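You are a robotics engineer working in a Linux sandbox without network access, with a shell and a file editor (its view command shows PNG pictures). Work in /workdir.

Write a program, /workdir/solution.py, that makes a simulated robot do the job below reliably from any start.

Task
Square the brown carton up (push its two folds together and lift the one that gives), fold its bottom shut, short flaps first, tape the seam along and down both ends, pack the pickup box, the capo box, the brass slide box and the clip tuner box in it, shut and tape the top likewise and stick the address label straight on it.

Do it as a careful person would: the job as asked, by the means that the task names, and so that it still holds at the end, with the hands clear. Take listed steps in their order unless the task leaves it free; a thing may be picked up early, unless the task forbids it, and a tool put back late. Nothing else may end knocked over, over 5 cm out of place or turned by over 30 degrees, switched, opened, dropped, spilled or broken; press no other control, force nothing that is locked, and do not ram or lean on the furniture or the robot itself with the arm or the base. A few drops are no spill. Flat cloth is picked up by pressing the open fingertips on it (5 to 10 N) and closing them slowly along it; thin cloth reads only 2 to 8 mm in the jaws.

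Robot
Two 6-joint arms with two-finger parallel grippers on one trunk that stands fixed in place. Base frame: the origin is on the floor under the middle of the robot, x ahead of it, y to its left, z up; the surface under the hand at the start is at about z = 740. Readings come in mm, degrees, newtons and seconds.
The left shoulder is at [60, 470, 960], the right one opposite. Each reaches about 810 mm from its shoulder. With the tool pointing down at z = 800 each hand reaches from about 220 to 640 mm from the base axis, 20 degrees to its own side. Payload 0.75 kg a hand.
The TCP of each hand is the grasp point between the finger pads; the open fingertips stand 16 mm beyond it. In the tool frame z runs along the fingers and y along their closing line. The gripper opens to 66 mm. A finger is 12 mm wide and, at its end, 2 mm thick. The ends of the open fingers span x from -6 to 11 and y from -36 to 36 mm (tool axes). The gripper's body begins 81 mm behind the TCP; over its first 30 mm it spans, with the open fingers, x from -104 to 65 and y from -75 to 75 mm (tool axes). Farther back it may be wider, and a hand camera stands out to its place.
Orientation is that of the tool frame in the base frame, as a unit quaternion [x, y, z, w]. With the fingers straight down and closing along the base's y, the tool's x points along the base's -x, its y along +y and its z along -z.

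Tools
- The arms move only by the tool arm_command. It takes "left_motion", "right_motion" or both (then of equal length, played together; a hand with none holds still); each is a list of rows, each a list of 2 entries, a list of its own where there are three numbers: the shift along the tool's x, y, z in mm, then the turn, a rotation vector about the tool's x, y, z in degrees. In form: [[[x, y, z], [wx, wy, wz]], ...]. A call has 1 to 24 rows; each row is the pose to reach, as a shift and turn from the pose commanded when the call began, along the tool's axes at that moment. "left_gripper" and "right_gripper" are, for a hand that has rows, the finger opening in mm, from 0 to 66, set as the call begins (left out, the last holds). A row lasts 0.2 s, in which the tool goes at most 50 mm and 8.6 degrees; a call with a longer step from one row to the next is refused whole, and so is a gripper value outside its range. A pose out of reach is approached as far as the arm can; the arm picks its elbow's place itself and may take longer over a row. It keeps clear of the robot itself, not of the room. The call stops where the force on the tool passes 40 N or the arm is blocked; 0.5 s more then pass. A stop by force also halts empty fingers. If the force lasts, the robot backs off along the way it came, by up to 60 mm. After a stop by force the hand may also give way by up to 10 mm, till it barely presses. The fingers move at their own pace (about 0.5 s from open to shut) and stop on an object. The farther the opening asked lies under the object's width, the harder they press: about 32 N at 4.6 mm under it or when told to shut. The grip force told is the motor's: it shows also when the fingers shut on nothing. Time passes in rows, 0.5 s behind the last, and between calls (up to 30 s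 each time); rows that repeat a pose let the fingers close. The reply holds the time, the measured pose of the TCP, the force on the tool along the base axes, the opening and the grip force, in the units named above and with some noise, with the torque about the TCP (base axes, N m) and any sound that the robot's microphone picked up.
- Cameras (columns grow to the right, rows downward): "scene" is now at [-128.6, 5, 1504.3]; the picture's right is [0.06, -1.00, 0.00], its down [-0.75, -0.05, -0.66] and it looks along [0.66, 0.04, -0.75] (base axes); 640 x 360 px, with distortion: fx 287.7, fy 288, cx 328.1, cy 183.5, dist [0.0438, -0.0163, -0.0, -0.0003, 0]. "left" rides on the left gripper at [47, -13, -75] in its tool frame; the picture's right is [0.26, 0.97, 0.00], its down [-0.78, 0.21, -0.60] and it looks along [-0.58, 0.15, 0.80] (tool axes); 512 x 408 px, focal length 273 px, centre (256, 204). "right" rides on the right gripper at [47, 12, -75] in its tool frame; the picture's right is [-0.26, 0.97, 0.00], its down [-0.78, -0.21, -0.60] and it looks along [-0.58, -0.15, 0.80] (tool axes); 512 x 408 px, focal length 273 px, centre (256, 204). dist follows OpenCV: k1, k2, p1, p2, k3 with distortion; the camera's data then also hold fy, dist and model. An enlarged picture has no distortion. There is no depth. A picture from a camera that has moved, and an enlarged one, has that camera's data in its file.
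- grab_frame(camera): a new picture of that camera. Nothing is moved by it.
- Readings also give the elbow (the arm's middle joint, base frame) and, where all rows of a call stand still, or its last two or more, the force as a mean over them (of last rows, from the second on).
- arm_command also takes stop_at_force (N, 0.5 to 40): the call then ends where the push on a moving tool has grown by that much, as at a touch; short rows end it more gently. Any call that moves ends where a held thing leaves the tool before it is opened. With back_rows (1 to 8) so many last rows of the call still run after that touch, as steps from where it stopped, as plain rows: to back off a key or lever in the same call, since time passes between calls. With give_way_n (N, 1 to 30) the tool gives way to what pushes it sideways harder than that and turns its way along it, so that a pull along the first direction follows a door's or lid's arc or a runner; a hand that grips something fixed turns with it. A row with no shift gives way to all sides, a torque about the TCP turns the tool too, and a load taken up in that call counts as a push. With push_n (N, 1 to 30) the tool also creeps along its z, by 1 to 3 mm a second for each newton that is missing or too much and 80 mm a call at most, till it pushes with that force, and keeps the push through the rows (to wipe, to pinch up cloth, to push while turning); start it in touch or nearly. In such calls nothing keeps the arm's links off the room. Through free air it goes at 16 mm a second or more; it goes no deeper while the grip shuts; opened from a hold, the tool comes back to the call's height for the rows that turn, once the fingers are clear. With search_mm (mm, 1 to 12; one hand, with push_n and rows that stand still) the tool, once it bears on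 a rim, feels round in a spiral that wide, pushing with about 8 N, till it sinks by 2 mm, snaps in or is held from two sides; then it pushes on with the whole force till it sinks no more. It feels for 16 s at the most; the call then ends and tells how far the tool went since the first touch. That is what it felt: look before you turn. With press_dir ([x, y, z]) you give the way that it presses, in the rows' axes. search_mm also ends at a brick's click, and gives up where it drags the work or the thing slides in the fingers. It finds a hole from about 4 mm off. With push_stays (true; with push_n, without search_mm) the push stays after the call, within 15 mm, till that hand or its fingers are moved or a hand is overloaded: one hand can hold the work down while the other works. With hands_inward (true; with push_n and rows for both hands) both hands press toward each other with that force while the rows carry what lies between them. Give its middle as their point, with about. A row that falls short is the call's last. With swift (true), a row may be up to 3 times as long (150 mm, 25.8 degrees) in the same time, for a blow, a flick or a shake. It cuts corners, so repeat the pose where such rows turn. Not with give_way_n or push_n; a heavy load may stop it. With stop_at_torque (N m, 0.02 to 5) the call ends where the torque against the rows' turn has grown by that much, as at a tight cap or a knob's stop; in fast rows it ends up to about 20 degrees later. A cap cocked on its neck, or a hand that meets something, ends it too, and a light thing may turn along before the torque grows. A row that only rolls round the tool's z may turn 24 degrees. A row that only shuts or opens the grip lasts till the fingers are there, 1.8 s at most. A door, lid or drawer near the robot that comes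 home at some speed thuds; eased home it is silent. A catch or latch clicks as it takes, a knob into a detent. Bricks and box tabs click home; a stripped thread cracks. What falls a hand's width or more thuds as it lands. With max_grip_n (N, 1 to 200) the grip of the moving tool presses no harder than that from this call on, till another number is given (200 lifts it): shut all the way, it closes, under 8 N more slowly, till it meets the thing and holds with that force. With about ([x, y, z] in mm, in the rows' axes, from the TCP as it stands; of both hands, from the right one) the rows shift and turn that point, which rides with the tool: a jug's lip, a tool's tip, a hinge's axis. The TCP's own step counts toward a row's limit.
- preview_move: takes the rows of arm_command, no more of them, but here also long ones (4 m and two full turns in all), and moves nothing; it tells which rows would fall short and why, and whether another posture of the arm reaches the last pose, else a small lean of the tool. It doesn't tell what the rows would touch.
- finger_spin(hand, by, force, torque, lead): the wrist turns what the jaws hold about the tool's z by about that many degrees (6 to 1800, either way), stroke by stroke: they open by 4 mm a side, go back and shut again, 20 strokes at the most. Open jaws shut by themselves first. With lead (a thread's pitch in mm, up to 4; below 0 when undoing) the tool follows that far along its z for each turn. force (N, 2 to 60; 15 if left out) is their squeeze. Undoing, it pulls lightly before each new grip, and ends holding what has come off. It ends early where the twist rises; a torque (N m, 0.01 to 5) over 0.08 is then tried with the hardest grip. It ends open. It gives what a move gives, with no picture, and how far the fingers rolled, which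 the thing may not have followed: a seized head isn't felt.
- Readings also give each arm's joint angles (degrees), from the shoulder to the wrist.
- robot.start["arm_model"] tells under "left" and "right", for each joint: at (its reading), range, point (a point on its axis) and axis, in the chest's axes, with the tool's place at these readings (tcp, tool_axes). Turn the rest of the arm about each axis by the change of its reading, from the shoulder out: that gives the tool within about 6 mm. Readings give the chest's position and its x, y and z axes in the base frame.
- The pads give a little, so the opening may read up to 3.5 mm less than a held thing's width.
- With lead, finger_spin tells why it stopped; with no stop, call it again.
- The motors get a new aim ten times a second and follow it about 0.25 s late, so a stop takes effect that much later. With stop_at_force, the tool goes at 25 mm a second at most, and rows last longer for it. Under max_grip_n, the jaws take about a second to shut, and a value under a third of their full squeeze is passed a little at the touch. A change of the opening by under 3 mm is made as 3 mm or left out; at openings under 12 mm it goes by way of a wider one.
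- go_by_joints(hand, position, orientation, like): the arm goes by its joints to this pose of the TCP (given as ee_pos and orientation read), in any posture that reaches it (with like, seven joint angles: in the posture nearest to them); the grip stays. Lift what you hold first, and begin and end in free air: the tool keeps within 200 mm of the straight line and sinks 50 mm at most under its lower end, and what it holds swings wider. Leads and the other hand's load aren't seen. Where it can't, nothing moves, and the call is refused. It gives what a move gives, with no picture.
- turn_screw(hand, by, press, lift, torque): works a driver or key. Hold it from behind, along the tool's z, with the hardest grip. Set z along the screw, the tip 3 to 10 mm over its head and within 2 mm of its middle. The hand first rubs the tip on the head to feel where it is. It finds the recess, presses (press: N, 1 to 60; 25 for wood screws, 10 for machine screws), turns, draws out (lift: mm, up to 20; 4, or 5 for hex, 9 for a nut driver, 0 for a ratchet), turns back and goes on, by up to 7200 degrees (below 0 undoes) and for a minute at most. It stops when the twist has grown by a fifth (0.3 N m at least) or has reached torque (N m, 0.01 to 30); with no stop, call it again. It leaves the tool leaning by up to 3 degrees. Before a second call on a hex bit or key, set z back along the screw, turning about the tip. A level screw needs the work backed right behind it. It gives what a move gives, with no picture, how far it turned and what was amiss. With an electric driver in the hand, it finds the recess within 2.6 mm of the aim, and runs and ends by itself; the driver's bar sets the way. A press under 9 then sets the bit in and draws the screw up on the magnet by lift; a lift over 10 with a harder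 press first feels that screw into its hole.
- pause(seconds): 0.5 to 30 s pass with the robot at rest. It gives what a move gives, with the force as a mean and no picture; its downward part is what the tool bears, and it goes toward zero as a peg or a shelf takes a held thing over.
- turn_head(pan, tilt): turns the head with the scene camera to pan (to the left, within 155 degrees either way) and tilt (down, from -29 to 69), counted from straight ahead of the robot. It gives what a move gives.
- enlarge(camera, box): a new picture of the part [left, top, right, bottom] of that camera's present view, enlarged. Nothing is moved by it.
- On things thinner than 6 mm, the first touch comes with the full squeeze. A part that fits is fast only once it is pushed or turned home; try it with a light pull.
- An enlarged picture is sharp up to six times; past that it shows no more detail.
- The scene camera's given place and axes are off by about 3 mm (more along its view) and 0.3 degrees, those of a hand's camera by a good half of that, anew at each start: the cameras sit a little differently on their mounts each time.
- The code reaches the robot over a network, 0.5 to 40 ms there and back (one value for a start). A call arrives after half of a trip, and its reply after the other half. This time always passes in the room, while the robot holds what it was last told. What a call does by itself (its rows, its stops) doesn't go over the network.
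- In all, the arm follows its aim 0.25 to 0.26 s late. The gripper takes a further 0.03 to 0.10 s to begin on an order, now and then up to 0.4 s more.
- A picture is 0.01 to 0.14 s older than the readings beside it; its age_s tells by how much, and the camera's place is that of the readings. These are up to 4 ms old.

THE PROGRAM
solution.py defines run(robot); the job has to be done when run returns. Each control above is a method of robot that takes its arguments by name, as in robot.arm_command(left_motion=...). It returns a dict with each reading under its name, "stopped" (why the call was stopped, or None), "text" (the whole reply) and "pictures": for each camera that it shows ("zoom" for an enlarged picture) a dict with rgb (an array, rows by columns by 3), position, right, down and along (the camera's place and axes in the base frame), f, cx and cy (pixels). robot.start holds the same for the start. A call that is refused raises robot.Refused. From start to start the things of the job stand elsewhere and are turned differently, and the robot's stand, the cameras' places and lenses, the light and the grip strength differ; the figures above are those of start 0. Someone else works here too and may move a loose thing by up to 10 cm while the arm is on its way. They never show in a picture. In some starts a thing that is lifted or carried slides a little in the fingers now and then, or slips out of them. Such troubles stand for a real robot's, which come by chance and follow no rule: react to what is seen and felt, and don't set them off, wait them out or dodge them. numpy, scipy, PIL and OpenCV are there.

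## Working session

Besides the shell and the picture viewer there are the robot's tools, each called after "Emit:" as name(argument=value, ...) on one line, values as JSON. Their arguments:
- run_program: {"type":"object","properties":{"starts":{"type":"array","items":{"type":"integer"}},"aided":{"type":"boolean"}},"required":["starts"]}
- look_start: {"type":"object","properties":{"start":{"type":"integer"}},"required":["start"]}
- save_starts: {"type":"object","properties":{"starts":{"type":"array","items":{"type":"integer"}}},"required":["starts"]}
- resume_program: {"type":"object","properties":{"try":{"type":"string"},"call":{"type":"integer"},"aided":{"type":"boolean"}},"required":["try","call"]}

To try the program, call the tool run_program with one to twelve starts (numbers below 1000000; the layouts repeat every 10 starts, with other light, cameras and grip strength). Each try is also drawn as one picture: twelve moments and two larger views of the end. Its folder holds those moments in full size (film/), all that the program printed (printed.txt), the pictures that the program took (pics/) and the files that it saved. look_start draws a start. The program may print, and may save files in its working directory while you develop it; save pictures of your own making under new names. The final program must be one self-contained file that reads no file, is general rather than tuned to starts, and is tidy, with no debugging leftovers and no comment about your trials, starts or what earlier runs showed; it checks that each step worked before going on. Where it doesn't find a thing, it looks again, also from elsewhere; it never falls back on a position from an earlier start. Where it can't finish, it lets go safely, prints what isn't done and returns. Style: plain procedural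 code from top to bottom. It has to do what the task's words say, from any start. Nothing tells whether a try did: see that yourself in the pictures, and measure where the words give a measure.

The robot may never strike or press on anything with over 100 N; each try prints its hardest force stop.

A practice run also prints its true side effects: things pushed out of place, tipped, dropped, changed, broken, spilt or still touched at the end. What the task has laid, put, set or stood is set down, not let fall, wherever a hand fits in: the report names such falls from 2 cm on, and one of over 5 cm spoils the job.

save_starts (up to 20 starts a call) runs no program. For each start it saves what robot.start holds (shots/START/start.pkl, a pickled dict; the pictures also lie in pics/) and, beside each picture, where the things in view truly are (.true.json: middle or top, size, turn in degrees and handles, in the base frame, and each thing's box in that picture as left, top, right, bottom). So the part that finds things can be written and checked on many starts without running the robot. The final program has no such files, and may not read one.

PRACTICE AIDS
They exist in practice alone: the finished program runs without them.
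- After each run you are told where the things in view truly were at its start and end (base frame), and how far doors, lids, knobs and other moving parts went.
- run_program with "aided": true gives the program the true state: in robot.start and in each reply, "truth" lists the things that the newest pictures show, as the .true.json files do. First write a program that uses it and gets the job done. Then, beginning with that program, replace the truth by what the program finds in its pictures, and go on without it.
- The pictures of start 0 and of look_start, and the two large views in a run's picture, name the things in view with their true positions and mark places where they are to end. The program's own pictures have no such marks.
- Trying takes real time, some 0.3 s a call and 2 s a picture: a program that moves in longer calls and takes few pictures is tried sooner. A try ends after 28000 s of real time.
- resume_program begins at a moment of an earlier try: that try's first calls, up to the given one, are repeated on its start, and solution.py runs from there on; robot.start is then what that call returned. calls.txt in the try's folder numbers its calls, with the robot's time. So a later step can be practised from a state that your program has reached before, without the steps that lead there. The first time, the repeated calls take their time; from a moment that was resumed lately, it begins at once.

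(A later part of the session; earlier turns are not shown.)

View /workdir/tmp/a.png

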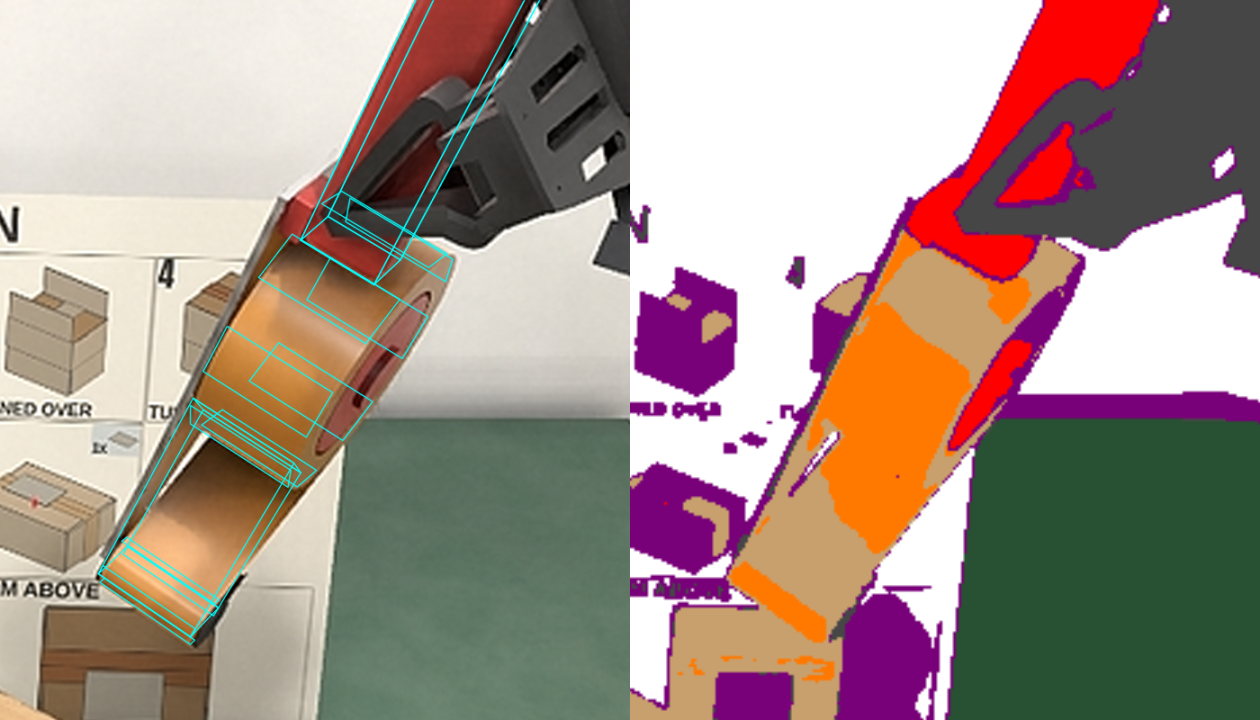

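```bash
cd /workdir && ls && wc -l src/*.py dev/*.py && cat src/10_base.py
```

```text
dev
out.txt
pics
runs
shots
solution.py
src
start0
tmp
   408 src/10_base.py
   182 src/20_cam.py
    88 src/30_see.py
   122 src/40_find.py
   141 src/45_carton.py
   130 src/50_boxes.py
   178 src/60_square.py
   112 src/65_flaps.py
   140 src/70_tape.py
    21 src/90_run.py
    33 dev/cal1.py
    28 dev/cal2.py
    39 dev/cal3.py
    26 dev/cal4.py
    35 dev/cal5.py
    23 dev/cal6.py
    41 dev/calsel.py
    35 dev/dry.py
    23 dev/dry1.py
    26 dev/evalsee.py
    32 dev/exp_flip.py
    32 dev/exp_hold.py
    20 dev/exp_label.py
    25 dev/exp_open.py
    21 dev/exp_shut.py
    19 dev/exp_standup.py
    40 dev/exp_turn90.py
    29 dev/geo.py
   134 dev/harness.py
    39 dev/kin.py
   321 dev/lib.py
    14 dev/m.py
    10 dev/p.py
    12 dev/plot.py
    27 dev/sag.py
    34 dev/stiff.py
    26 dev/wsel.py
  2666 total
"""Set up the flat carton, pack the four boxes in it, tape it shut and label it.

Lengths are in mm, angles in degrees, forces in N. Poses are 4 x 4 matrices in the base frame.
"""
from types import SimpleNamespace

import cv2
import numpy as np
from scipy.optimize import least_squares, minimize
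from scipy.spatial.transform import Rotation

HANDS = ("left", "right")
SIDE = {"left": 1, "right": -1}
TABLE = 740.0
X, Y, UP = np.eye(3)
TIP = np.array([0.0, 0.0, 16.0])

# What the program knows about the robot and the room; filled in by run().
S = SimpleNamespace()


class Failed(Exception):
    """A step could not be done."""


def need(condition, what):
    if not condition:
        raise Failed(what)


# ---------------------------------------------------------------- geometry

def vec(*values):
    return np.array(values, float)


def unit(v):
    return v / np.linalg.norm(v)


def sin(angle):
    return np.sin(np.radians(angle))


def cos(angle):
    return np.cos(np.radians(angle))


def wrap(angle, period=360):
    return (angle + period / 2) % period - period / 2


def heading(angle):
    return vec(cos(angle), sin(angle), 0)


def bearing(v):
    return np.degrees(np.arctan2(v[1], v[0]))


def turn(axis, angle=1.0):
    """Rotation about a unit axis by an angle, or by a rotation vector alone."""
    return cv2.Rodrigues(np.radians(axis * angle))[0]


def turn_vector(rotation):
    return Rotation.from_matrix(rotation).as_rotvec(degrees=True)


def pose(position, rotation=np.eye(3)):
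    result = np.eye(4)
    result[:3, :3], result[:3, 3] = rotation, position
    return result


def place(frame, points):
    return np.asarray(points, float) @ frame[:3, :3].T + frame[:3, 3]


def inverse(frame):
    return pose(-frame[:3, 3] @ frame[:3, :3], frame[:3, :3].T)


def shifted(frame, shift):
    return pose(frame[:3, 3] + shift, frame[:3, :3])


def flat_pose(x, y, yaw, z=TABLE):
    return pose((x, y, z), turn(UP, yaw))


def axes(along, closing):
    """Tool axes from the direction of the fingers and, roughly, their closing line."""
    z = unit(along)
    y = unit(closing - z * (closing @ z))
    return np.column_stack([np.cross(y, z), y, z])


def pointing(yaw, pitch=0.0):
    """Tool axes with the fingers swung up from straight down toward the bearing yaw."""
    return axes(heading(yaw) * sin(pitch) - UP * cos(pitch), heading(yaw + 90))


def tip_at(point, rotation):
    return pose(point - rotation @ TIP, rotation)


# ---------------------------------------------------------------- model of the arms

UPPER_ARM, FOREARM, WRIST, CRANK = 305.9, 300.0, 199.7, 11.22
LIMITS = vec([-175, -104, 2, -175, -105, -175], [175, 70, 178, 175, 126, 175])
STIFFNESS = vec(80, 250, 250, 60, 100, 20)          # N m per radian
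FRICTION = vec(0.28, 0.1, 0.21, 0.09, 0.1, 0.36)    # degrees of lag without load
READ_JOINTS = [0, 1, 3, 4, 5, 6]


def shoulder(hand):
    return vec(60, 470 * SIDE[hand], 960)


def chain(hand, joints):
    """The tool's pose, and each joint's axis and a point on it."""
    s = -SIDE[hand]
    waist = turn(UP, s * joints[0])
    forearm = waist @ turn(Y, joints[1] + joints[2])
    rolled = forearm @ turn(UP, s * joints[3])
    tool = rolled @ turn(Y, joints[4]) @ turn(UP, s * joints[5])
    root = shoulder(hand)
    elbow = root + waist @ turn(Y, joints[1] + CRANK)[:, 2] * UPPER_ARM
    wrist = elbow + forearm[:, 2] * FOREARM
    lines = np.array([s * UP, waist[:, 1], waist[:, 1], s * forearm[:, 2], rolled[:, 1], s * tool[:, 2]])
    return pose(wrist + tool[:, 2] * WRIST, tool), lines, np.array([root, root, elbow, wrist, wrist, wrist])


def read_pose(hand, joints):
    """The tool's pose as the robot reckons it."""
    return chain(hand, joints)[0]


def tool_pose(hand, joints):
    """The tool's true pose at these true joint angles."""
    return S.base[hand] @ read_pose(hand, joints)


def joints_for(hand, goal, near=None):
    """Joint angles for a pose: those nearest to near, else with the wrist bent down. None if too far."""
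    s, goal = -SIDE[hand], inverse(S.base[hand]) @ goal
    wrist = place(goal, -WRIST * UP) - shoulder(hand)
    reach = np.linalg.norm(wrist)
    if not 60 < reach < UPPER_ARM + FOREARM - 3:
        return None
    waist, drop = bearing(wrist), np.degrees(np.arccos(wrist[2] / reach))
    a, b = (np.degrees(np.arccos((m * m + reach * reach - n * n) / (2 * m * reach)))
            for m, n in ((UPPER_ARM, FOREARM), (FOREARM, UPPER_ARM)))
    rest = (turn(UP, waist) @ turn(Y, drop + b)).T @ goal[:3, :3]
    down = vec(s * waist, drop - a - CRANK, a + b + CRANK, s * bearing(rest[:, 2]),
               np.degrees(np.arccos(np.clip(rest[2, 2], -1, 1))), s * bearing((-rest[2, 0], rest[2, 1])))
    if near is None:
        return down
    options = [near + wrap(q - near) for q in (down, down * vec(1, 1, 1, 1, -1, 1) + vec(0, 0, 0, 180, 0, 180))]
    return min(options, key=lambda q: np.abs(q - near).sum())


def joint_margin(hand, joints):
    """How many degrees a posture is from the joint limits and from a straight wrist or elbow."""
    if joints is None:
        return -99.0
    read = joints - S.offset[hand]
    return min((read - LIMITS[0]).min(), (LIMITS[1] - read).min(), abs(read[4]) - 5, read[2] - 20)


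def path_joints(hand, poses):
    """The first posture for a sequence of poses, and the smallest joint margin along it."""
    first = joints = joints_for(hand, poses[0])
    margin = joint_margin(hand, joints)
    for goal in poses[1:]:
        if joints is not None:
            joints = joints_for(hand, goal, joints)
            margin = min(margin, joint_margin(hand, joints))
    return first, margin


def spring_lead(hand, joints, force):
    """How far each joint has to be led to bear its load and the force, and its friction lag."""
    tool, lines, points = chain(hand, joints)

    def torque(point, pull):
        return (lines * np.cross(point - points, pull)).sum(1) / 1000

    own = (torque(points[2], 3.65 * UP) * vec(1, 1, 0, 0, 0, 0) + torque(points[3], 3.74 * UP)
           + torque(place(tool, (-10, 0, 100 - WRIST)), 4.86 * UP))
    weight, middle = S.load[hand]
    extra = torque(place(tool, middle), weight * UP) + torque(place(tool, S.contact[hand]), force)
    return np.degrees((own + extra) / STIFFNESS), FRICTION + 0.275 * np.degrees(np.abs(2 * own + extra) / STIFFNESS)


# ---------------------------------------------------------------- keeping clear

def hand_points(gap):
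    """Points on the outline of the fingers and the gripper's body, in the tool frame."""
    points = [(x, s * (gap / 2 + 2 + 0.4 * back), 16 - back) for s in (1, -1) for back in (0, 12, 25, 45, 66)
              for x in (-2 - 0.38 * back, 9 + 0.3 * back)]
    points += [(x, y, z) for y in (-76, -38, 0, 38, 76) for x, z in ((-20, -74), (20, -74), (-36, -100), (30, -100))]
    points += [(x, y, z) for x, z in ((58, -72), (66, -84), (-62, -113), (-102, -94), (-116, -120), (-75, -140),
                                      (30, -200), (-35, -200)) for y in (-25, 0, 25)]
    return np.array(points, float)


def block(frame, size):
    """An obstacle: a box of that size standing on the frame's origin."""
    return frame, np.asarray(size, float)


def clearance(points, blocks):
    """The smallest distance of the points from the blocks, below zero inside one."""
    least = 999.0
    for frame, size in blocks:
        out = np.abs(place(inverse(frame), points) - UP * size / 2) - size / 2
        least = min(least, (np.linalg.norm(np.maximum(out, 0), axis=1) + np.minimum(out.max(1), 0)).min())
    return least


def arm_points(hand, joints):
    tool, _, points = chain(hand, joints)
    forearm = np.linspace(points[2], points[3], 7) - 35 * UP
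    return place(S.base[hand], np.vstack([place(tool, hand_points(S.gap[hand])), place(tool, S.held[hand]), forearm]))


def other(hand):
    return HANDS[hand == "left"]


def room_for(hand, postures):
    """The smallest clearance of the arm in these postures from the room and from the other arm."""
    points = np.vstack([arm_points(hand, joints) for joints in postures])
    partner = arm_points(other(hand), S.joints[other(hand)])
    apart = np.linalg.norm(points[:, None] - partner, axis=2).min()
    return min(clearance(points, S.blocks.values()), apart - 35)


# ---------------------------------------------------------------- moving

def read_joints(hand):
    return np.array(S.reading[hand + "_joint angles"])[READ_JOINTS]


def actual(hand):
    """Where the tool truly is."""
    joints = read_joints(hand)
    read = pose(S.reading[hand + "_ee_pos"], Rotation.from_quat(S.reading[hand + "_orientation"]).as_matrix())
    return tool_pose(hand, joints + S.offset[hand]) @ inverse(read_pose(hand, joints)) @ read


def aim(hand):
    """Where the tool is meant to be."""
    return tool_pose(hand, S.joints[hand])


def lag(hand):
    """How far the tool is from where it is meant to be."""
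    return actual(hand)[:3, 3] - aim(hand)[:3, 3]


def gap_of(hand):
    return S.reading[hand + "_finger_gap"]


def adopt_reading(hand):
    """Carry on from where the arm stands, as the robot does after a stop."""
    S.joints[hand], S.force[hand], S.way[hand] = read_joints(hand) + S.offset[hand], np.zeros(3), np.zeros(6)
    S.sent[hand] = read_pose(hand, read_joints(hand) + spring_lead(hand, S.joints[hand], np.zeros(3))[0])
    S.adrift.add(hand)


def anchor_command(hand):
    """Give the arm an absolute command where it stands, since rows are only relative to the last one."""
    adopt_reading(hand)
    S.reading = S.robot.go_by_joints(hand=hand, position=S.sent[hand][:3, 3].tolist(),
                                     orientation=Rotation.from_matrix(S.sent[hand][:3, :3]).as_quat().tolist(),
                                     like=np.insert(read_joints(hand), 2, 0).tolist())
    S.adrift.discard(hand)


def commands_for(hand, steps):
    """The poses to command so that the soft arm truly follows these (joints, force) steps."""
    last = S.joints[hand] + spring_lead(hand, S.joints[hand], S.force[hand])[0]
    commands = []
    for joints, force in steps:
        lead, friction = spring_lead(hand, joints, force)
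        S.way[hand] = np.clip(S.way[hand] + (joints + lead - last) / 0.15, -1, 1)
        last = joints + lead
        commands.append(read_pose(hand, np.clip(last - S.offset[hand] + S.way[hand] * friction, *LIMITS)))
    return commands


def play(steps, grips, options):
    """Send equally long lists of (joints, force) steps. Returns why they were stopped, or None."""
    commands = {hand: commands_for(hand, steps[hand]) for hand in steps}
    for start in range(0, len(next(iter(steps.values()))), 24):
        request = dict(options)
        for hand in steps:
            rows = [inverse(S.sent[hand]) @ command for command in commands[hand][start:start + 24]]
            request[hand + "_motion"] = [[row[:3, 3].tolist(), turn_vector(row[:3, :3]).tolist()] for row in rows]
            if hand in grips:
                request[hand + "_gripper"] = S.gap[hand] = float(grips[hand])
        S.reading = S.robot.arm_command(**request)
        S.heard += S.reading.get("heard") or ""
        stopped = S.reading["stopped"] or next((key for key in S.reading if "out of reach" in key), None)
        for hand in steps:
            S.joints[hand], S.force[hand] = steps[hand][start:start + 24][-1]
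            S.sent[hand] = commands[hand][start:start + 24][-1]
            if stopped or "push_n" in options:
                adopt_reading(hand)
        if stopped:
            return stopped
    return None


def move(left=None, right=None, step=25.0, swing=6.0, hold=0, grips=None, **options):
    """Move along straight lines through waypoints, each a pose or a pair of pose and force to exert.

    step and swing are the most mm and degrees per row. Returns why the move was stopped, or None.
    """
    grips = grips or {}
    ways = {hand: way for hand, way in zip(HANDS, (left, right)) if way is not None or hand in grips}
    for hand, way in ways.items():
        way = [(aim(hand), S.force[hand])] + ([] if way is None else way if isinstance(way, list) else [way])
        ways[hand] = [point if isinstance(point, tuple) else (point, np.zeros(3)) for point in way]
    steps = {hand: [] for hand in ways}
    for index in range(max(2, *map(len, ways.values())) - 1):
        legs = {hand: (way[min(index, len(way) - 1)], way[min(index + 1, len(way) - 1)]) for hand, way in ways.items()}
        spins = {hand: turn_vector(b[0][:3, :3] @ a[0][:3, :3].T) for hand, (a, b) in legs.items()}
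        count = max(max(np.linalg.norm(b[0][:3, 3] - a[0][:3, 3]) / step, np.linalg.norm(spins[hand]) / swing,
                        np.linalg.norm(b[1] - a[1]) / 3, 1) for hand, (a, b) in legs.items())
        for hand, (a, b) in legs.items():
            for t in np.linspace(0, 1, int(np.ceil(count)) + 1)[1:]:
                goal = pose(a[0][:3, 3] * (1 - t) + b[0][:3, 3] * t, turn(spins[hand], t) @ a[0][:3, :3])
                joints = joints_for(hand, goal, steps[hand][-1][0] if steps[hand] else S.joints[hand])
                need(joints is not None, f"the {hand} hand cannot reach far enough")
                steps[hand].append((joints, a[1] * (1 - t) + b[1] * t))
    return play({hand: rows + rows[-1:] * hold for hand, rows in steps.items()}, grips, options)


def grip(hand, gap, **options):
    move(grips={hand: gap}, hold=3, **options)


def nudge(hand, *shifts, **options):
    """Shift the tool, without force, through these offsets from where it is meant to be."""
    return move(**{hand: [shifted(aim(hand), shift) for shift in shifts]}, **options)


def push(hand, direction, force, goal=None, **options):
    """Let the tool feel its way in a direction till it pushes with that force, and keep it up on the way to goal."""
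    return move(**{hand: goal or aim(hand)}, push_n=force, press_dir=(direction @ S.sent[hand][:3, :3]).tolist(),
                **options)


def sweep(hand, start, end, pace):
    """Postures on the straight line in joint space, close enough together to be rows."""
    coarse = [tool_pose(hand, joints) for joints in np.linspace(start, end, 9)]
    changes = [inverse(a) @ b for a, b in zip(coarse, coarse[1:])]
    count = 8 * max(max(np.linalg.norm(c[:3, 3]) / 36, np.linalg.norm(turn_vector(c[:3, :3])) / 6.5) for c in changes)
    count = int(np.ceil(max(count, np.abs(end - start).max() / 9, 1e-3) / pace))
    return list(np.linspace(start, end, count + 1)[1:])


def raised(hand, joints, height):
    """The posture with the tool that much higher, drawn in toward the shoulder as far as need be."""
    tool = tool_pose(hand, joints)
    inward = unit((shoulder(hand) - place(tool, -WRIST * UP)) * vec(1, 1, 0))
    for pull in range(0, height + 1, 20):
        higher = joints_for(hand, shifted(tool, UP * height + inward * pull), joints)
        if higher is not None and higher[2] > 30:
            return np.r_[higher[:3], higher[3:] if joint_margin(hand, higher) > 2 else joints[3:]]
    return joints


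def travel(hand, goal, gap=None, pace=1.0):
    """Take the arm through free air to a pose or a posture, as high over the things as it has to."""
    end = joints_for(hand, goal) if goal.ndim == 2 else goal
    need(joint_margin(hand, end) > 0, f"the {hand} hand cannot take the pose that it needs")
    if hand in S.adrift:
        anchor_command(hand)
    start = S.joints[hand]
    enough = min(30, room_for(hand, [start]) - 2, room_for(hand, [end]) - 2)
    routes = []
    for first, last in ((0, 0), (0, 70), (70, 0), (70, 70), (0, 180), (180, 0), (70, 180), (180, 70), (180, 180),
                        (300, 300)):
        stops = [start, raised(hand, start, first), raised(hand, end, last), end]
        legs = [sweep(hand, a, b, pace) for a, b in zip(stops, stops[1:])]
        room = room_for(hand, sum(legs, []))
        routes.append((max(enough - room, 0) + max(22 - room_for(hand, legs[1]), 0) / 4, room, sum(legs, [])))
        if routes[-1][0] == 0:
            break
    _, room, route = min(routes, key=lambda entry: entry[0])
    need(room >= min(enough, 5), f"there is no free way for the {hand} hand")
    stopped = play({hand: [(joints, np.zeros(3)) for joints in route]}, {} if gap is None else {hand: gap}, {})
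    if stopped and np.abs(S.joints[hand] - start).max() > 5:
        return travel(hand, end, pace=pace)
    need(not stopped, f"the {hand} arm was stopped on its way: {stopped}")


def park(*hands):
    """Take hands out of the head camera's view of the table."""
    for hand in hands:
        travel(hand, pose((270, 500 * SIDE[hand], 1100), pointing(0)))
```

```bash
cd /workdir && cat src/65_flaps.py src/70_tape.py src/90_run.py && cat solution.py && cat dev/harness.py
```

```text
# ---------------------------------------------------------------- folding the flaps

def see_carton(rim, stages=STAGES):
    seen = see_standing(rim, stages) or see_standing(rim)
    need(seen is not None, "the carton is no longer standing where it can be seen")
    return seen


def at(frame, tool, force=np.zeros(3)):
    """A waypoint that is given in a frame of the carton."""
    return frame @ tool, frame[:3, :3] @ force


def folded(flap, angle):
    """The direction from a flap's hinge to its edge."""
    return UP * cos(angle) + INWARD[flap] * sin(angle)


def short_flap_ramp(flap, angle):
    """Shut fingers whose sloping side bears on a short flap's edge, so that pressing down folds it in."""
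    lean = np.interp(angle, (40, 100), (48, 0))
    side = max(angle, lean + 22)
    rotation = axes(Y * 0.45 - folded(flap, lean) * 0.89, folded(flap, lean + 90) * -INWARD[flap][0])
    hinge = vec(0, 25, -4) - INWARD[flap] * 119
    return tip_at(hinge + FLAP * folded(flap, angle) - 28 * folded(flap, side) - 3 * folded(flap, side + 90), rotation)


def fold_short_flap(top, flap, start=0):
    first = short_flap_ramp(flap, start)
    travel("right", top @ shifted(first, vec(0, -40, 70)), 0)
    move(right=[top @ shifted(first, UP * z) for z in (25, 8)], step=15)
    stopped = move(right=[at(top, short_flap_ramp(flap, angle), INWARD[flap] * 1.5 - UP * 4)
                          for angle in range(start, 121, 5)], step=8, hold=1)
    nudge("right", UP * 60, UP * 160 - top[:3, 1] * 50, step=20)
    return stopped


def short_flap_hold(height, back=0):
    """Open fingers that hold both short flaps down, clear of the front flap's way."""
    tilt = 32 + height / 12
    rotation = axes(Y * 0.3 - folded(RIGHT, tilt) * 0.954, -folded(RIGHT, tilt + 90))
    rotation = rotation if rotation[1, 0] < 0 else rotation @ turn(UP, 180)
    return tip_at(vec(58 - back, 54, height - 4) + 34.5 * folded(RIGHT, tilt + 90), rotation)


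def long_flap_ramp(flap, angle, height=0.0):
    """Shut fingers that lie across a long flap's edge, always with the same spot, so that they do not drag it."""
    rotation = pointing(115, np.interp(angle, (30, 90), (95, 45)))
    edge = vec(72, -WIDTH / 2, height) + FLAP * folded(FRONT, angle)
    return pose(0, turn(UP, 180 * (flap == BACK))) @ pose(edge - rotation @ vec(14, 0, -5), rotation)


def fold_long_flap(top, flap, start, hold_short):
    """Fold a long flap right down and let it come back; for the first part, hold the short flaps under it."""
    hand = "right" if flap == FRONT else "left"
    travel(hand, top @ long_flap_ramp(flap, start, 45), 0)
    if hold_short:
        travel("left", top @ short_flap_hold(160, 60), 66)
        move(left=[top @ short_flap_hold(*where) for where in ((105, 25), (70, 5), (35, 0))]
             + [at(top, short_flap_hold(0), -UP * 6)], step=10)
    down = [at(top, long_flap_ramp(flap, angle), -UP * (5 + angle / 40)) for angle in [*range(start, 90, 5), 93]]
    first = max(1, (45 - start) // 5)
    stopped = move(**{hand: [top @ long_flap_ramp(flap, start, 8)] + down[:first]}, step=8, hold=1)
    if hold_short:
        move(left=[top @ short_flap_hold(*where) for where in ((50, 0), (110, 25), (170, 120))], step=20)
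    if not stopped and lag(hand)[2] < 14:
        back = [at(top, long_flap_ramp(flap, angle), UP * (40 - angle) / 12) for angle in range(85, 39, -5)]
        move(**{hand: down[first:] + down[-1:] + back}, step=8)
    nudge(hand, UP * 60, UP * 70 - top[:3, :3] @ INWARD[flap] * 70)


def on_flap(flap, angle, along):
    """The point of a long flap that a fingertip follows as it presses the flap down."""
    return X * along - INWARD[flap] * WIDTH / 2 + 58 * folded(flap, angle) + 2 * folded(flap, angle - 90)


def seam_hold(angle, height=0.0):
    """Open fingers with one tip on the back flap; when that is down, the other is on the front flap."""
    return tip_at(on_flap(BACK, angle, -60) + vec(0, -28, height), pointing(0, 45))


def hold_shut(top):
    """Press both long flaps down, and leave the left hand on them."""
    front = {angle: tip_at(on_flap(FRONT, angle, 60), pointing(115, 42)) for angle in range(30, 91, 10)}
    travel("right", top @ shifted(front[30], vec(0, -15, 55)), 0)
    travel("left", top @ seam_hold(30, 55), 56)
    move(right=[at(top, front[angle], UP * (30 - angle) / 10) for angle in front], step=8, hold=1)
    move(left=[at(top, seam_hold(angle), UP * (30 - angle) / 7) for angle in front], step=8, hold=1)
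    move(left=at(top, seam_hold(90), -UP * 11), right=top @ shifted(front[90], vec(0, -10, 50)), step=8)
    S.busy.add("left")
    S.blocks["carton"] = block(flat_pose(*top[:2, 3], bearing(top[:, 0])), (LENGTH + 6, WIDTH + 6, top[2, 3] - TABLE + 5))
    park("right")


def shut_flaps(rim):
    """Fold the short flaps, then the long ones, looking after each one; the left hand ends holding them shut."""
    for _ in range(10):
        park(*HANDS)
        top, angles = see_carton(rim)
        short = min(RIGHT, LEFT, key=lambda flap: angles[flap] > 45)
        if angles[short] < 45:
            fold_short_flap(top, short, int(max(angles[short] - 5, 0)))
        elif angles[FRONT] < 27:
            fold_long_flap(top, FRONT, int(angles[FRONT]), hold_short=True)
        elif angles[BACK] < 27:
            fold_long_flap(top, BACK, int(angles[BACK]), hold_short=False)
        else:
            hold_shut(top)
            return
    raise Failed("the flaps could not be shut")


# ---------------------------------------------------------------- taping

GUN_GRIP = pose((-188, 33.6, 0), pointing(180, -42))
GUN_PARTS = ("roll", "handle", "roller")
ROLLER = 12.0
NOSE = np.vstack([drum(0, 0, ROLLER, -24, 24), prism(vec([-11, -6], [-9, -5], [-57, 85], [-59, 84]), -24, 24)])
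END = LENGTH / 2 + 3
TAPE_DOWN = 55.0


def gun_way(gun, held):
    """Tool poses from above down to the lying gun, turned a little if the wrist needs that."""
    tool = gun @ held
    ways = [[pose(tool[:3, 3] + UP * z, turn(UP, yaw) @ tool[:3, :3] @ turn(Y, z / 6)) for z in (70, 35, 0)]
            for yaw in sorted(range(-14, 15), key=abs)]
    return max(ways, key=lambda way: min(path_joints("right", way)[1], 4))


def hold_gun(held):
    """Note how the gun sits in the right hand."""
    S.gun_grip = held
    S.held["right"] = place(inverse(held), np.vstack([ROLL[:16, 0], ROLL[:16, 3], HANDLE[:4, 0], [0 * X]]))
    S.load["right"], S.contact["right"] = (5.5, place(inverse(held), (-120, 48, 0))), inverse(held)[:3, 3]


def take_gun():
    for _ in range(4):
        gun = seek(find_gun, S.gun[:3, 3])
        need(gun is not None, "the tape gun was not found")
        note_gun(gun)
        way = gun_way(gun, GUN_GRIP)
        travel("right", way[0], 66)
        again = find_gun(look(place(gun, ROLL_AT), 520))
        if again is not None and np.linalg.norm(place(again, ROLL_AT) - place(gun, ROLL_AT)) < 8:
            stopped = move(right=way[1:], step=8, hold=1)
            grip("right", 66 if stopped else 0)
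            if 15 < gap_of("right") < 26:
                for part in GUN_PARTS:
                    del S.blocks[part]
                S.gun, S.gun_place = None, gun
                hold_gun(GUN_GRIP)
                move(right=way[1::-1], step=8)
                S.busy.add("right")
                return
            grip("right", 66)
            move(right=way[1::-1])
        park("right")
    raise Failed("the tape gun could not be gripped")


def gun_in_hand(view, tool):
    """How the gun sits in the fingers, in which it may have tipped and slid; None if it is not seen there."""
    masks = colours(view)
    parts = [(np.vstack([ROLL, NOSE]), evidence(masks, "orange", "red") + 1.3 * masks["brown"] - masks["white"]),
             (HANDLE, evidence(masks, "red") - masks["white"])]

    def held(values):
        return GUN_GRIP @ pose(values[:3], turn(values[3:]))

    def merit(values):
        fit = sum(covered(view, place(tool @ inverse(held(values)), faces), weights) for faces, weights in parts)
        return fit - np.sum((values / (2, 0.3, 2, 0.3, 4, 0.3)) ** 2)

    guesses = [vec(x, 0, z, 0, tip, 0) for tip in range(-24, 25, 6) for x in (-10, 0, 10) for z in (-10, 0, 10)]
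    values = climb(merit, max(guesses, key=merit), vec(4, 1, 4, 1, 3, 1), 3)[0]
    roll = outline(view, place(tool @ inverse(held(values)), ROLL))
    return held(values) if cv2.mean(parts[0][1], roll)[0] > 0.35 else None


def put_gun_back():
    way = gun_way(S.gun_place, pose(S.gun_grip[:3, 3] * (1, 1, 0), GUN_GRIP[:3, :3]))
    travel("right", way[0], pace=0.6)
    move(right=[way[1], shifted(way[2], UP * 12)], step=6)
    S.load["right"] = (0.0, TIP)
    move(right=way[2], step=3, hold=1)
    grip("right", 66)
    empty_hand("right")
    move(right=way[1::-1])
    note_gun(S.gun_place)
    S.busy.discard("right")
    park("right")


def roller_at(top, along, height, lean, force=np.zeros(3)):
    """A waypoint with the gun's roller over the seam's line and its handle leaning toward the near end."""
    nose = X * sin(lean) - UP * cos(lean)
    return at(top, pose((along, 0, height), np.column_stack([nose, np.cross(-Y, nose), -Y])) @ S.gun_grip, force)


def round_edge(top, end, angle, lean, force):
    """The roller on the far (1) or near (-1) edge, at an angle from straight above it."""
    out = X * end * sin(angle) + UP * cos(angle)
    along, _, height = X * end * END + UP * 1.5 + out * ROLLER
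    return roller_at(top, along, height, lean, -out * force)


def anchor_carton(top):
    """Press on the carton with the left hand, beside the tape and behind the gun."""
    spot = tip_at(vec(35, 55, 2), pointing(-52, 45))
    travel("left", top @ shifted(spot, UP * 45), 0)
    move(left=[top @ shifted(spot, UP * 8), at(top, spot, -UP * 13)], step=8, hold=1)


def run_tape(top):
    """Roll the tape up the far end, along the seam and down the near end, and cut it there."""
    wall = END + ROLLER
    move(right=[roller_at(top, wall + out, height, -10) for out, height in ((25, -TAPE_DOWN), (4, -TAPE_DOWN))], step=12)
    move(right=roller_at(top, wall, -TAPE_DOWN, -10, -X * 8), step=4, hold=2)
    move(right=[round_edge(top, 1, angle, 30 - angle * 4 / 9, 12 - angle / 22) for angle in range(90, -1, -15)]
         + [roller_at(top, 80, ROLLER + 1.5, 30, -UP * 12)], step=6, swing=4, hold=1)
    nudge("left", UP * 30 - top[:3, 0] * 30, place(top, (-120, 130, 70)) - top[:3, 3])
    move(right=[roller_at(top, along, ROLLER + 1.5, lean, -UP * 12) for along, lean in ((20, 45), (-45, 55))],
         step=8, swing=3, hold=1)
    anchor_carton(top)
    move(right=[round_edge(top, -1, angle, 58, 12 - angle / 10) for angle in range(0, 91, 15)], step=6)
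    move(right=[roller_at(top, -wall, height, 60, X * force) for height, force in ((-20, 3), (-20, 8), (-TAPE_DOWN, 8))],
         step=4, hold=1)
    S.heard = ""
    for lean in (45, 35, 27, 20):
        if "snap" not in S.heard:
            move(right=roller_at(top, -wall, -TAPE_DOWN, lean, X * 5), swing=3, hold=1)
    clear = roller_at(top, -wall - 35, -TAPE_DOWN, 35)[0]
    move(right=[clear, shifted(clear, top[:3, :3] @ vec(0, -150, 90))], step=15)
    nudge("left", UP * 70)
    S.busy.discard("left")


def tape_seam(rim):
    take_gun()
    top = see_carton(rim, [SHUT])[0]
    travel("right", roller_at(top, END + 55, 50, -5)[0], pace=0.6)
    held = gun_in_hand(look(place(top, (END + 40, 0, 170)), 400), actual("right"))
    need(held is not None, "the tape gun was lost")
    hold_gun(held)
    move(right=roller_at(top, END + 45, 40, -10))
    run_tape(see_carton(rim, [SHUT])[0])
    put_gun_back()
    park("left")

# ---------------------------------------------------------------- the job

def begin(robot):
    S.robot, S.reading, S.heard, S.adrift = robot, robot.start, "", set(HANDS)
    S.head_error, S.gun, S.busy, S.unpacked = np.eye(4), None, set(), list(BOXES)
    S.blocks = {"table": block(flat_pose(600, 0, 0, TABLE - 200), (1200, 2400, 200)),
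                "stand": block(flat_pose(0, 0, 0, 633), (360, 1400, 200))}
    for name in ("offset", "joints", "force", "way", "sent", "gap", "load", "contact", "held", "base", "mount",
                 "mount_error"):
        setattr(S, name, {})
    for hand in HANDS:
        S.offset[hand], S.base[hand], S.gap[hand] = np.zeros(6), np.eye(4), gap_of(hand)
        empty_hand(hand)
        S.mount[hand] = inverse(actual(hand)) @ as_view(robot.start["pictures"][hand]).frame
        anchor_command(hand)


def look_around():
    note_backdrop()
    S.work = flat_pose(max(410, S.table_edge + 135), -70, -38)
import sys; sys.path.insert(0,'/workdir/dev')
from harness import *
from prog import *
def gun():
    if S.gun is None and hasattr(S,'top'):
        G=inverse(S.top)@actual('right')@inverse(S.gun_grip); out('      roller',G[:3,3],'axle',G[:3,2]*57)
def body():
    spy('see_standing',after=flaps); spy('hold_shut','take_gun','gun_in_hand','put_gun_back')
    rt=P.run_tape
    def w(top):
        ckpt('tape'); S.top=top; mv=P.move
        def m(*a,**k):
            r=mv(*a,**k); gun(); peek((430,-70,950),400); return r
        P.move=m; rt(top); P.move=mv
    P.run_tape=w
    try: steps(('shut_flaps',187),('tape_seam',187)); peek(h=330)
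    finally: away()
def run(robot): main(robot,body,'075_start100/ck_165_fold_long_flaps.pkl')
"""dev harness: loads src/*.py as one module P, wraps the robot, checkpoints"""
import sys,os,glob,pickle,types,builtins,traceback,time
import numpy as np, cv2
np.set_printoptions(precision=1,suppress=True,linewidth=170)
def source(): return ''.join(open(f).read() for f in sorted(glob.glob('/workdir/src/*.py')))
def load():
    m=types.ModuleType('prog'); sys.modules['prog']=m; src=source(); fn=f'/tmp/prog_{os.getpid()}.py'; open(fn,'w').write(src)
    exec(compile(src,fn,'exec'),m.__dict__); return m
P=load(); S=P.S
def out(*a):
    with open('out.txt','a') as f: builtins.print(*a,file=f)
P.print=out
class D: n=0; truth={}; last={}; pics=[]; tag=''
class Proxy:
    def __init__(s,r): s._r=r; s.start=r.start; s.Refused=r.Refused
    def __getattr__(s,name):
        def f(**k):
            D.n+=1
            r=getattr(s._r,name)(**k)
            if r.get('stopped'): out(f'  [{D.n}] STOP',r['stopped'])
            for key in r:
                if 'out of reach' in key or key=='heard': out(f'  [{D.n}]',key,':',r[key])
            if 'truth' in r and r['pictures']:
                D.last={t['name'].replace('brown carton ',''):t for t in r['truth']}; D.truth.update(D.last)
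            if r['pictures']:
                with open('views.pkl','ab') as fh: pickle.dump(dict(n=D.n,tag=D.tag,png={k:cv2.imencode('.png',np.asarray(v['rgb']))[1] for k,v in r['pictures'].items()},truth=D.last if 'truth' in r else None,pic={k:{a:b for a,b in v.items() if a!='rgb'} for k,v in r['pictures'].items()},head_error=getattr(S,'head_error',None),joints=dict(getattr(S,'joints',{})),cam_error=P.camera_error(k['camera'],P.read_joints(k['camera'])) if k.get('camera') in getattr(S,'mount_error',{}) else np.eye(4)),fh)
            return r
        return f
def ckpt(name,quiet=False):
    d={k:v for k,v in vars(S).items() if k!='robot'}; d['reading']={k:v for k,v in d['reading'].items() if k!='pictures'}
    pickle.dump(dict(S=d,n=D.n,truth=D.truth),open(f'ck_{name}.pkl','wb')); quiet or out(f'CKPT {name} {D.n} t={S.reading["time_s"]}')
def restore(path,robot=None):
    d=pickle.load(open('/workdir/runs/'+path,'rb')); vars(S).update(d['S']); D.n=d['n']; D.truth=d['truth']; S.robot=robot
def main(robot,body,ck=None):
    robot=Proxy(robot)
    try:
        if ck: restore(ck,robot)
        else: P.begin(robot)
        body()
    except Exception as e: out(repr(e),[f'{f.name}:{f.line[:60]}' for f in traceback.extract_tb(e.__traceback__) if 'harness' not in f.filename][-4:])
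def flaps():
    t=D.last; c=t.get('brown carton',{})
    out('   T',' '.join(f"{''.join(w[0] for w in k.split())}={v['now']:.0f}" for k,v in t.items() if 'now' in v and abs(v['now'])>1.5 and k not in('back wall',)),'|',c.get('centre'),c.get('yaw'),c.get('tilt'),*[v for k,v in t.items() if 'tape' in k and 'gun' not in k])
def rep(tag='',hs=('left','right')):
    s=f'[{D.n}] {tag}'
    for h in hs:
        a,b=P.actual(h),P.aim(h); s+=f" | {h[0]} {a[:3,3]} e{a[:3,3]-b[:3,3]} r{P.turn_vector(a[:3,:3]@b[:3,:3].T)} gap{P.gap_of(h)}"
    out(s)
def views(run):
    """all pictures of a run as corrected views with truth"""
    from PIL import Image
    res=[]; files=sorted(glob.glob(f'/workdir/runs/{run}/pics/*.png'),key=lambda f:int(os.path.basename(f).split('_')[0])); files=[f for f in files if not os.path.basename(f).startswith('000')]
    with open(f'/workdir/runs/{run}/views.pkl','rb') as f:
        while 1:
            try: d=pickle.load(f)
            except EOFError: return res
            for k,p in d['pic'].items():
                rgb=cv2.imdecode(d['png'][k],1) if 'png' in d else np.array(Image.open(files.pop(0)).convert('RGB'))
                v=P.corrected(P.as_view(dict(p,rgb=rgb),k in('zoom','scene')),d['head_error'] if k in('zoom','scene') else d.get('cam_error',np.eye(4)))
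                v.n,v.tag,v.truth,v.kind,v.joints=d['n'],d['tag'],d['truth'],k,d['joints']; res.append(v)
class Fake:
    """ideal robot for dry runs of motions"""
    class Refused(Exception): pass
    def __init__(s,start): s.start=start; s.r={k:v for k,v in start.items() if k!='truth'}; s.r['pictures']={}; s.rows=0
    def put(s,h,T):
        q0=np.array(s.r[h+'_joint angles'])[P.READ_JOINTS]; q=P.joints_for(h,S.base[h]@T,q0)
        assert q is not None,'fake: out of reach'
        if abs(q-q0).max()>30: builtins.print('!! jump',h,q0,q,D.n)
        if ((q<P.LIMITS[0]+.2)|(q>P.LIMITS[1]-.2)).any(): builtins.print('!! limit',h,q,D.n)
        s.r[h+'_joint angles']=np.insert(q,2,0).tolist(); s.r[h+'_ee_pos']=T[:3,3].tolist(); s.r[h+'_orientation']=P.Rotation.from_matrix(T[:3,:3]).as_quat().tolist()
    def arm_command(s,**k):
        for h in P.HANDS:
            last=S.sent[h]
            if h+'_gripper' in k: s.r[h+'_finger_gap']=k[h+'_gripper']
            for d,w in k.get(h+'_motion',[]):
                T=S.sent[h]@P.pose(d,P.turn(np.array(w))); c=P.inverse(last)@T; last=T; s.rows+=1
                if np.linalg.norm(c[:3,3])>50 or np.linalg.norm(P.turn_vector(c[:3,:3]))>8.6: builtins.print('!! row too long',h,D.n)
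                s.put(h,T)
        return dict(s.r)
    def go_by_joints(s,hand,position,orientation,like): s.put(hand,P.pose(position,P.Rotation.from_quat(orientation).as_matrix())); return dict(s.r)
    def turn_head(s,**k): return dict(s.r)
    def pause(s,**k): return dict(s.r)
    def grab_frame(s,camera): return dict(s.r,pictures={camera:pickle.load(open('/workdir/shots/0/start.pkl','rb'))['pictures'][camera]})
    def enlarge(s,**k): return dict(s.r,pictures={'zoom':s.grab_frame('scene')['pictures']['scene']})

PAL=dict(table=(40,80,50),green=(0,255,0),blue=(0,80,255),red=(255,0,0),brown=(200,160,110),orange=(255,120,0),yellow=(255,255,0),white=(255,255,255),dark=(70,70,70))
def seg(v):
    im=np.zeros_like(v.rgb); im[:]=(120,0,120)
    for k,m in P.colours(v).items(): im[m]=PAL[k]
    return im
def draw(v,faces,col=(0,255,255),im=None,k=1):
    if im is None: im=cv2.resize(v.rgb,None,fx=k,fy=k,interpolation=cv2.INTER_CUBIC)
    cv2.polylines(im,list(np.round(((P.project(v,faces)+.5)*k-.5)*16).astype(np.int32)),True,col,1,cv2.LINE_AA,4); return im
def sheet(ims,cols,sc=1,fn='/workdir/tmp/a.png'):
    h=max(i.shape[0] for i in ims); w=max(i.shape[1] for i in ims); M=np.zeros((-(-len(ims)//cols)*h,cols*w,3),np.uint8)
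    for k,i in enumerate(ims): M[k//cols*h:k//cols*h+i.shape[0],k%cols*w:k%cols*w+i.shape[1]]=i
    cv2.imwrite(fn,cv2.resize(M,None,fx=sc,fy=sc,interpolation=cv2.INTER_AREA)[...,::-1])
def away(): S.robot.turn_head(pan=150,tilt=-25)
def replay(V):
    """make look() return the saved view whose centre is nearest to the point"""
    def look(p,h):
        return min(V,key=lambda v:np.linalg.norm(P.project(v,p)-(320,179))+300*abs(np.log(358*P.place(P.inverse(v.frame),p)[2]/v.f/h)))
    P.look=look
def brief(x):
    if isinstance(x,np.ndarray) and x.shape==(4,4): return f'({x[0,3]:.0f},{x[1,3]:.0f},{x[2,3]:.0f}|{P.bearing(x[:,0]):.1f})'
    if isinstance(x,(tuple,list)) and len(x) and any(x[-1] is y for y in P.STAGES): return '..'
    if isinstance(x,(tuple,list)): return '['+' '.join(map(brief,x[:6]))+']'
    if isinstance(x,np.ndarray): return str(x) if x.size<7 else '..'
    if isinstance(x,float): return f'{x:.2f}'
    return '..' if isinstance(x,types.SimpleNamespace) or callable(x) or isinstance(x,types.GeneratorType) else str(x)
def spy(*names,after=None,pic=None):
    for name in names:
        def w(*a,_f=getattr(P,name),_n=name,**k):
            ckpt(f'{D.n}_{_n}',True)
            r=_f(*a,**k); out(f'[{D.n}] {_n}',*map(brief,a),'->',brief(r))
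            if after: after()
            return r
        setattr(P,name,w)
def peek(p=None,h=420):
    D.tag='peek'; P.look(P.vec(S.work[0,3],-40,860) if p is None else P.vec(*p),h); D.tag=''; flaps()
def steps(*names):
    for n in names:
        f,*a=n if isinstance(n,tuple) else (n,)
        getattr(P,f)(*a); ckpt(f+''.join(str(int(x)) for x in a))
pr=builtins.print
def trace(p=None,h=420,names=('move',),hands=True):
    """picture + truth after every move"""
    for name in names:
        def w(*a,_f=getattr(P,name),**k):
            r=_f(*a,**k); hs=[x for x in P.HANDS if k.get(x) is not None]
            fr=[f for f in traceback.extract_stack() if 'prog_' in f.filename or 'solution' in f.filename]
            if hs: out(f'[{D.n}] {fr[-1].name}',*[f'{x[0]}{P.actual(x)[:3,3]} lag{P.lag(x)} r{P.turn_vector(P.actual(x)[:3,:3]@P.aim(x)[:3,:3].T).round()}' for x in hs]); peek(p,h)
            return r
        setattr(P,name,w)
```

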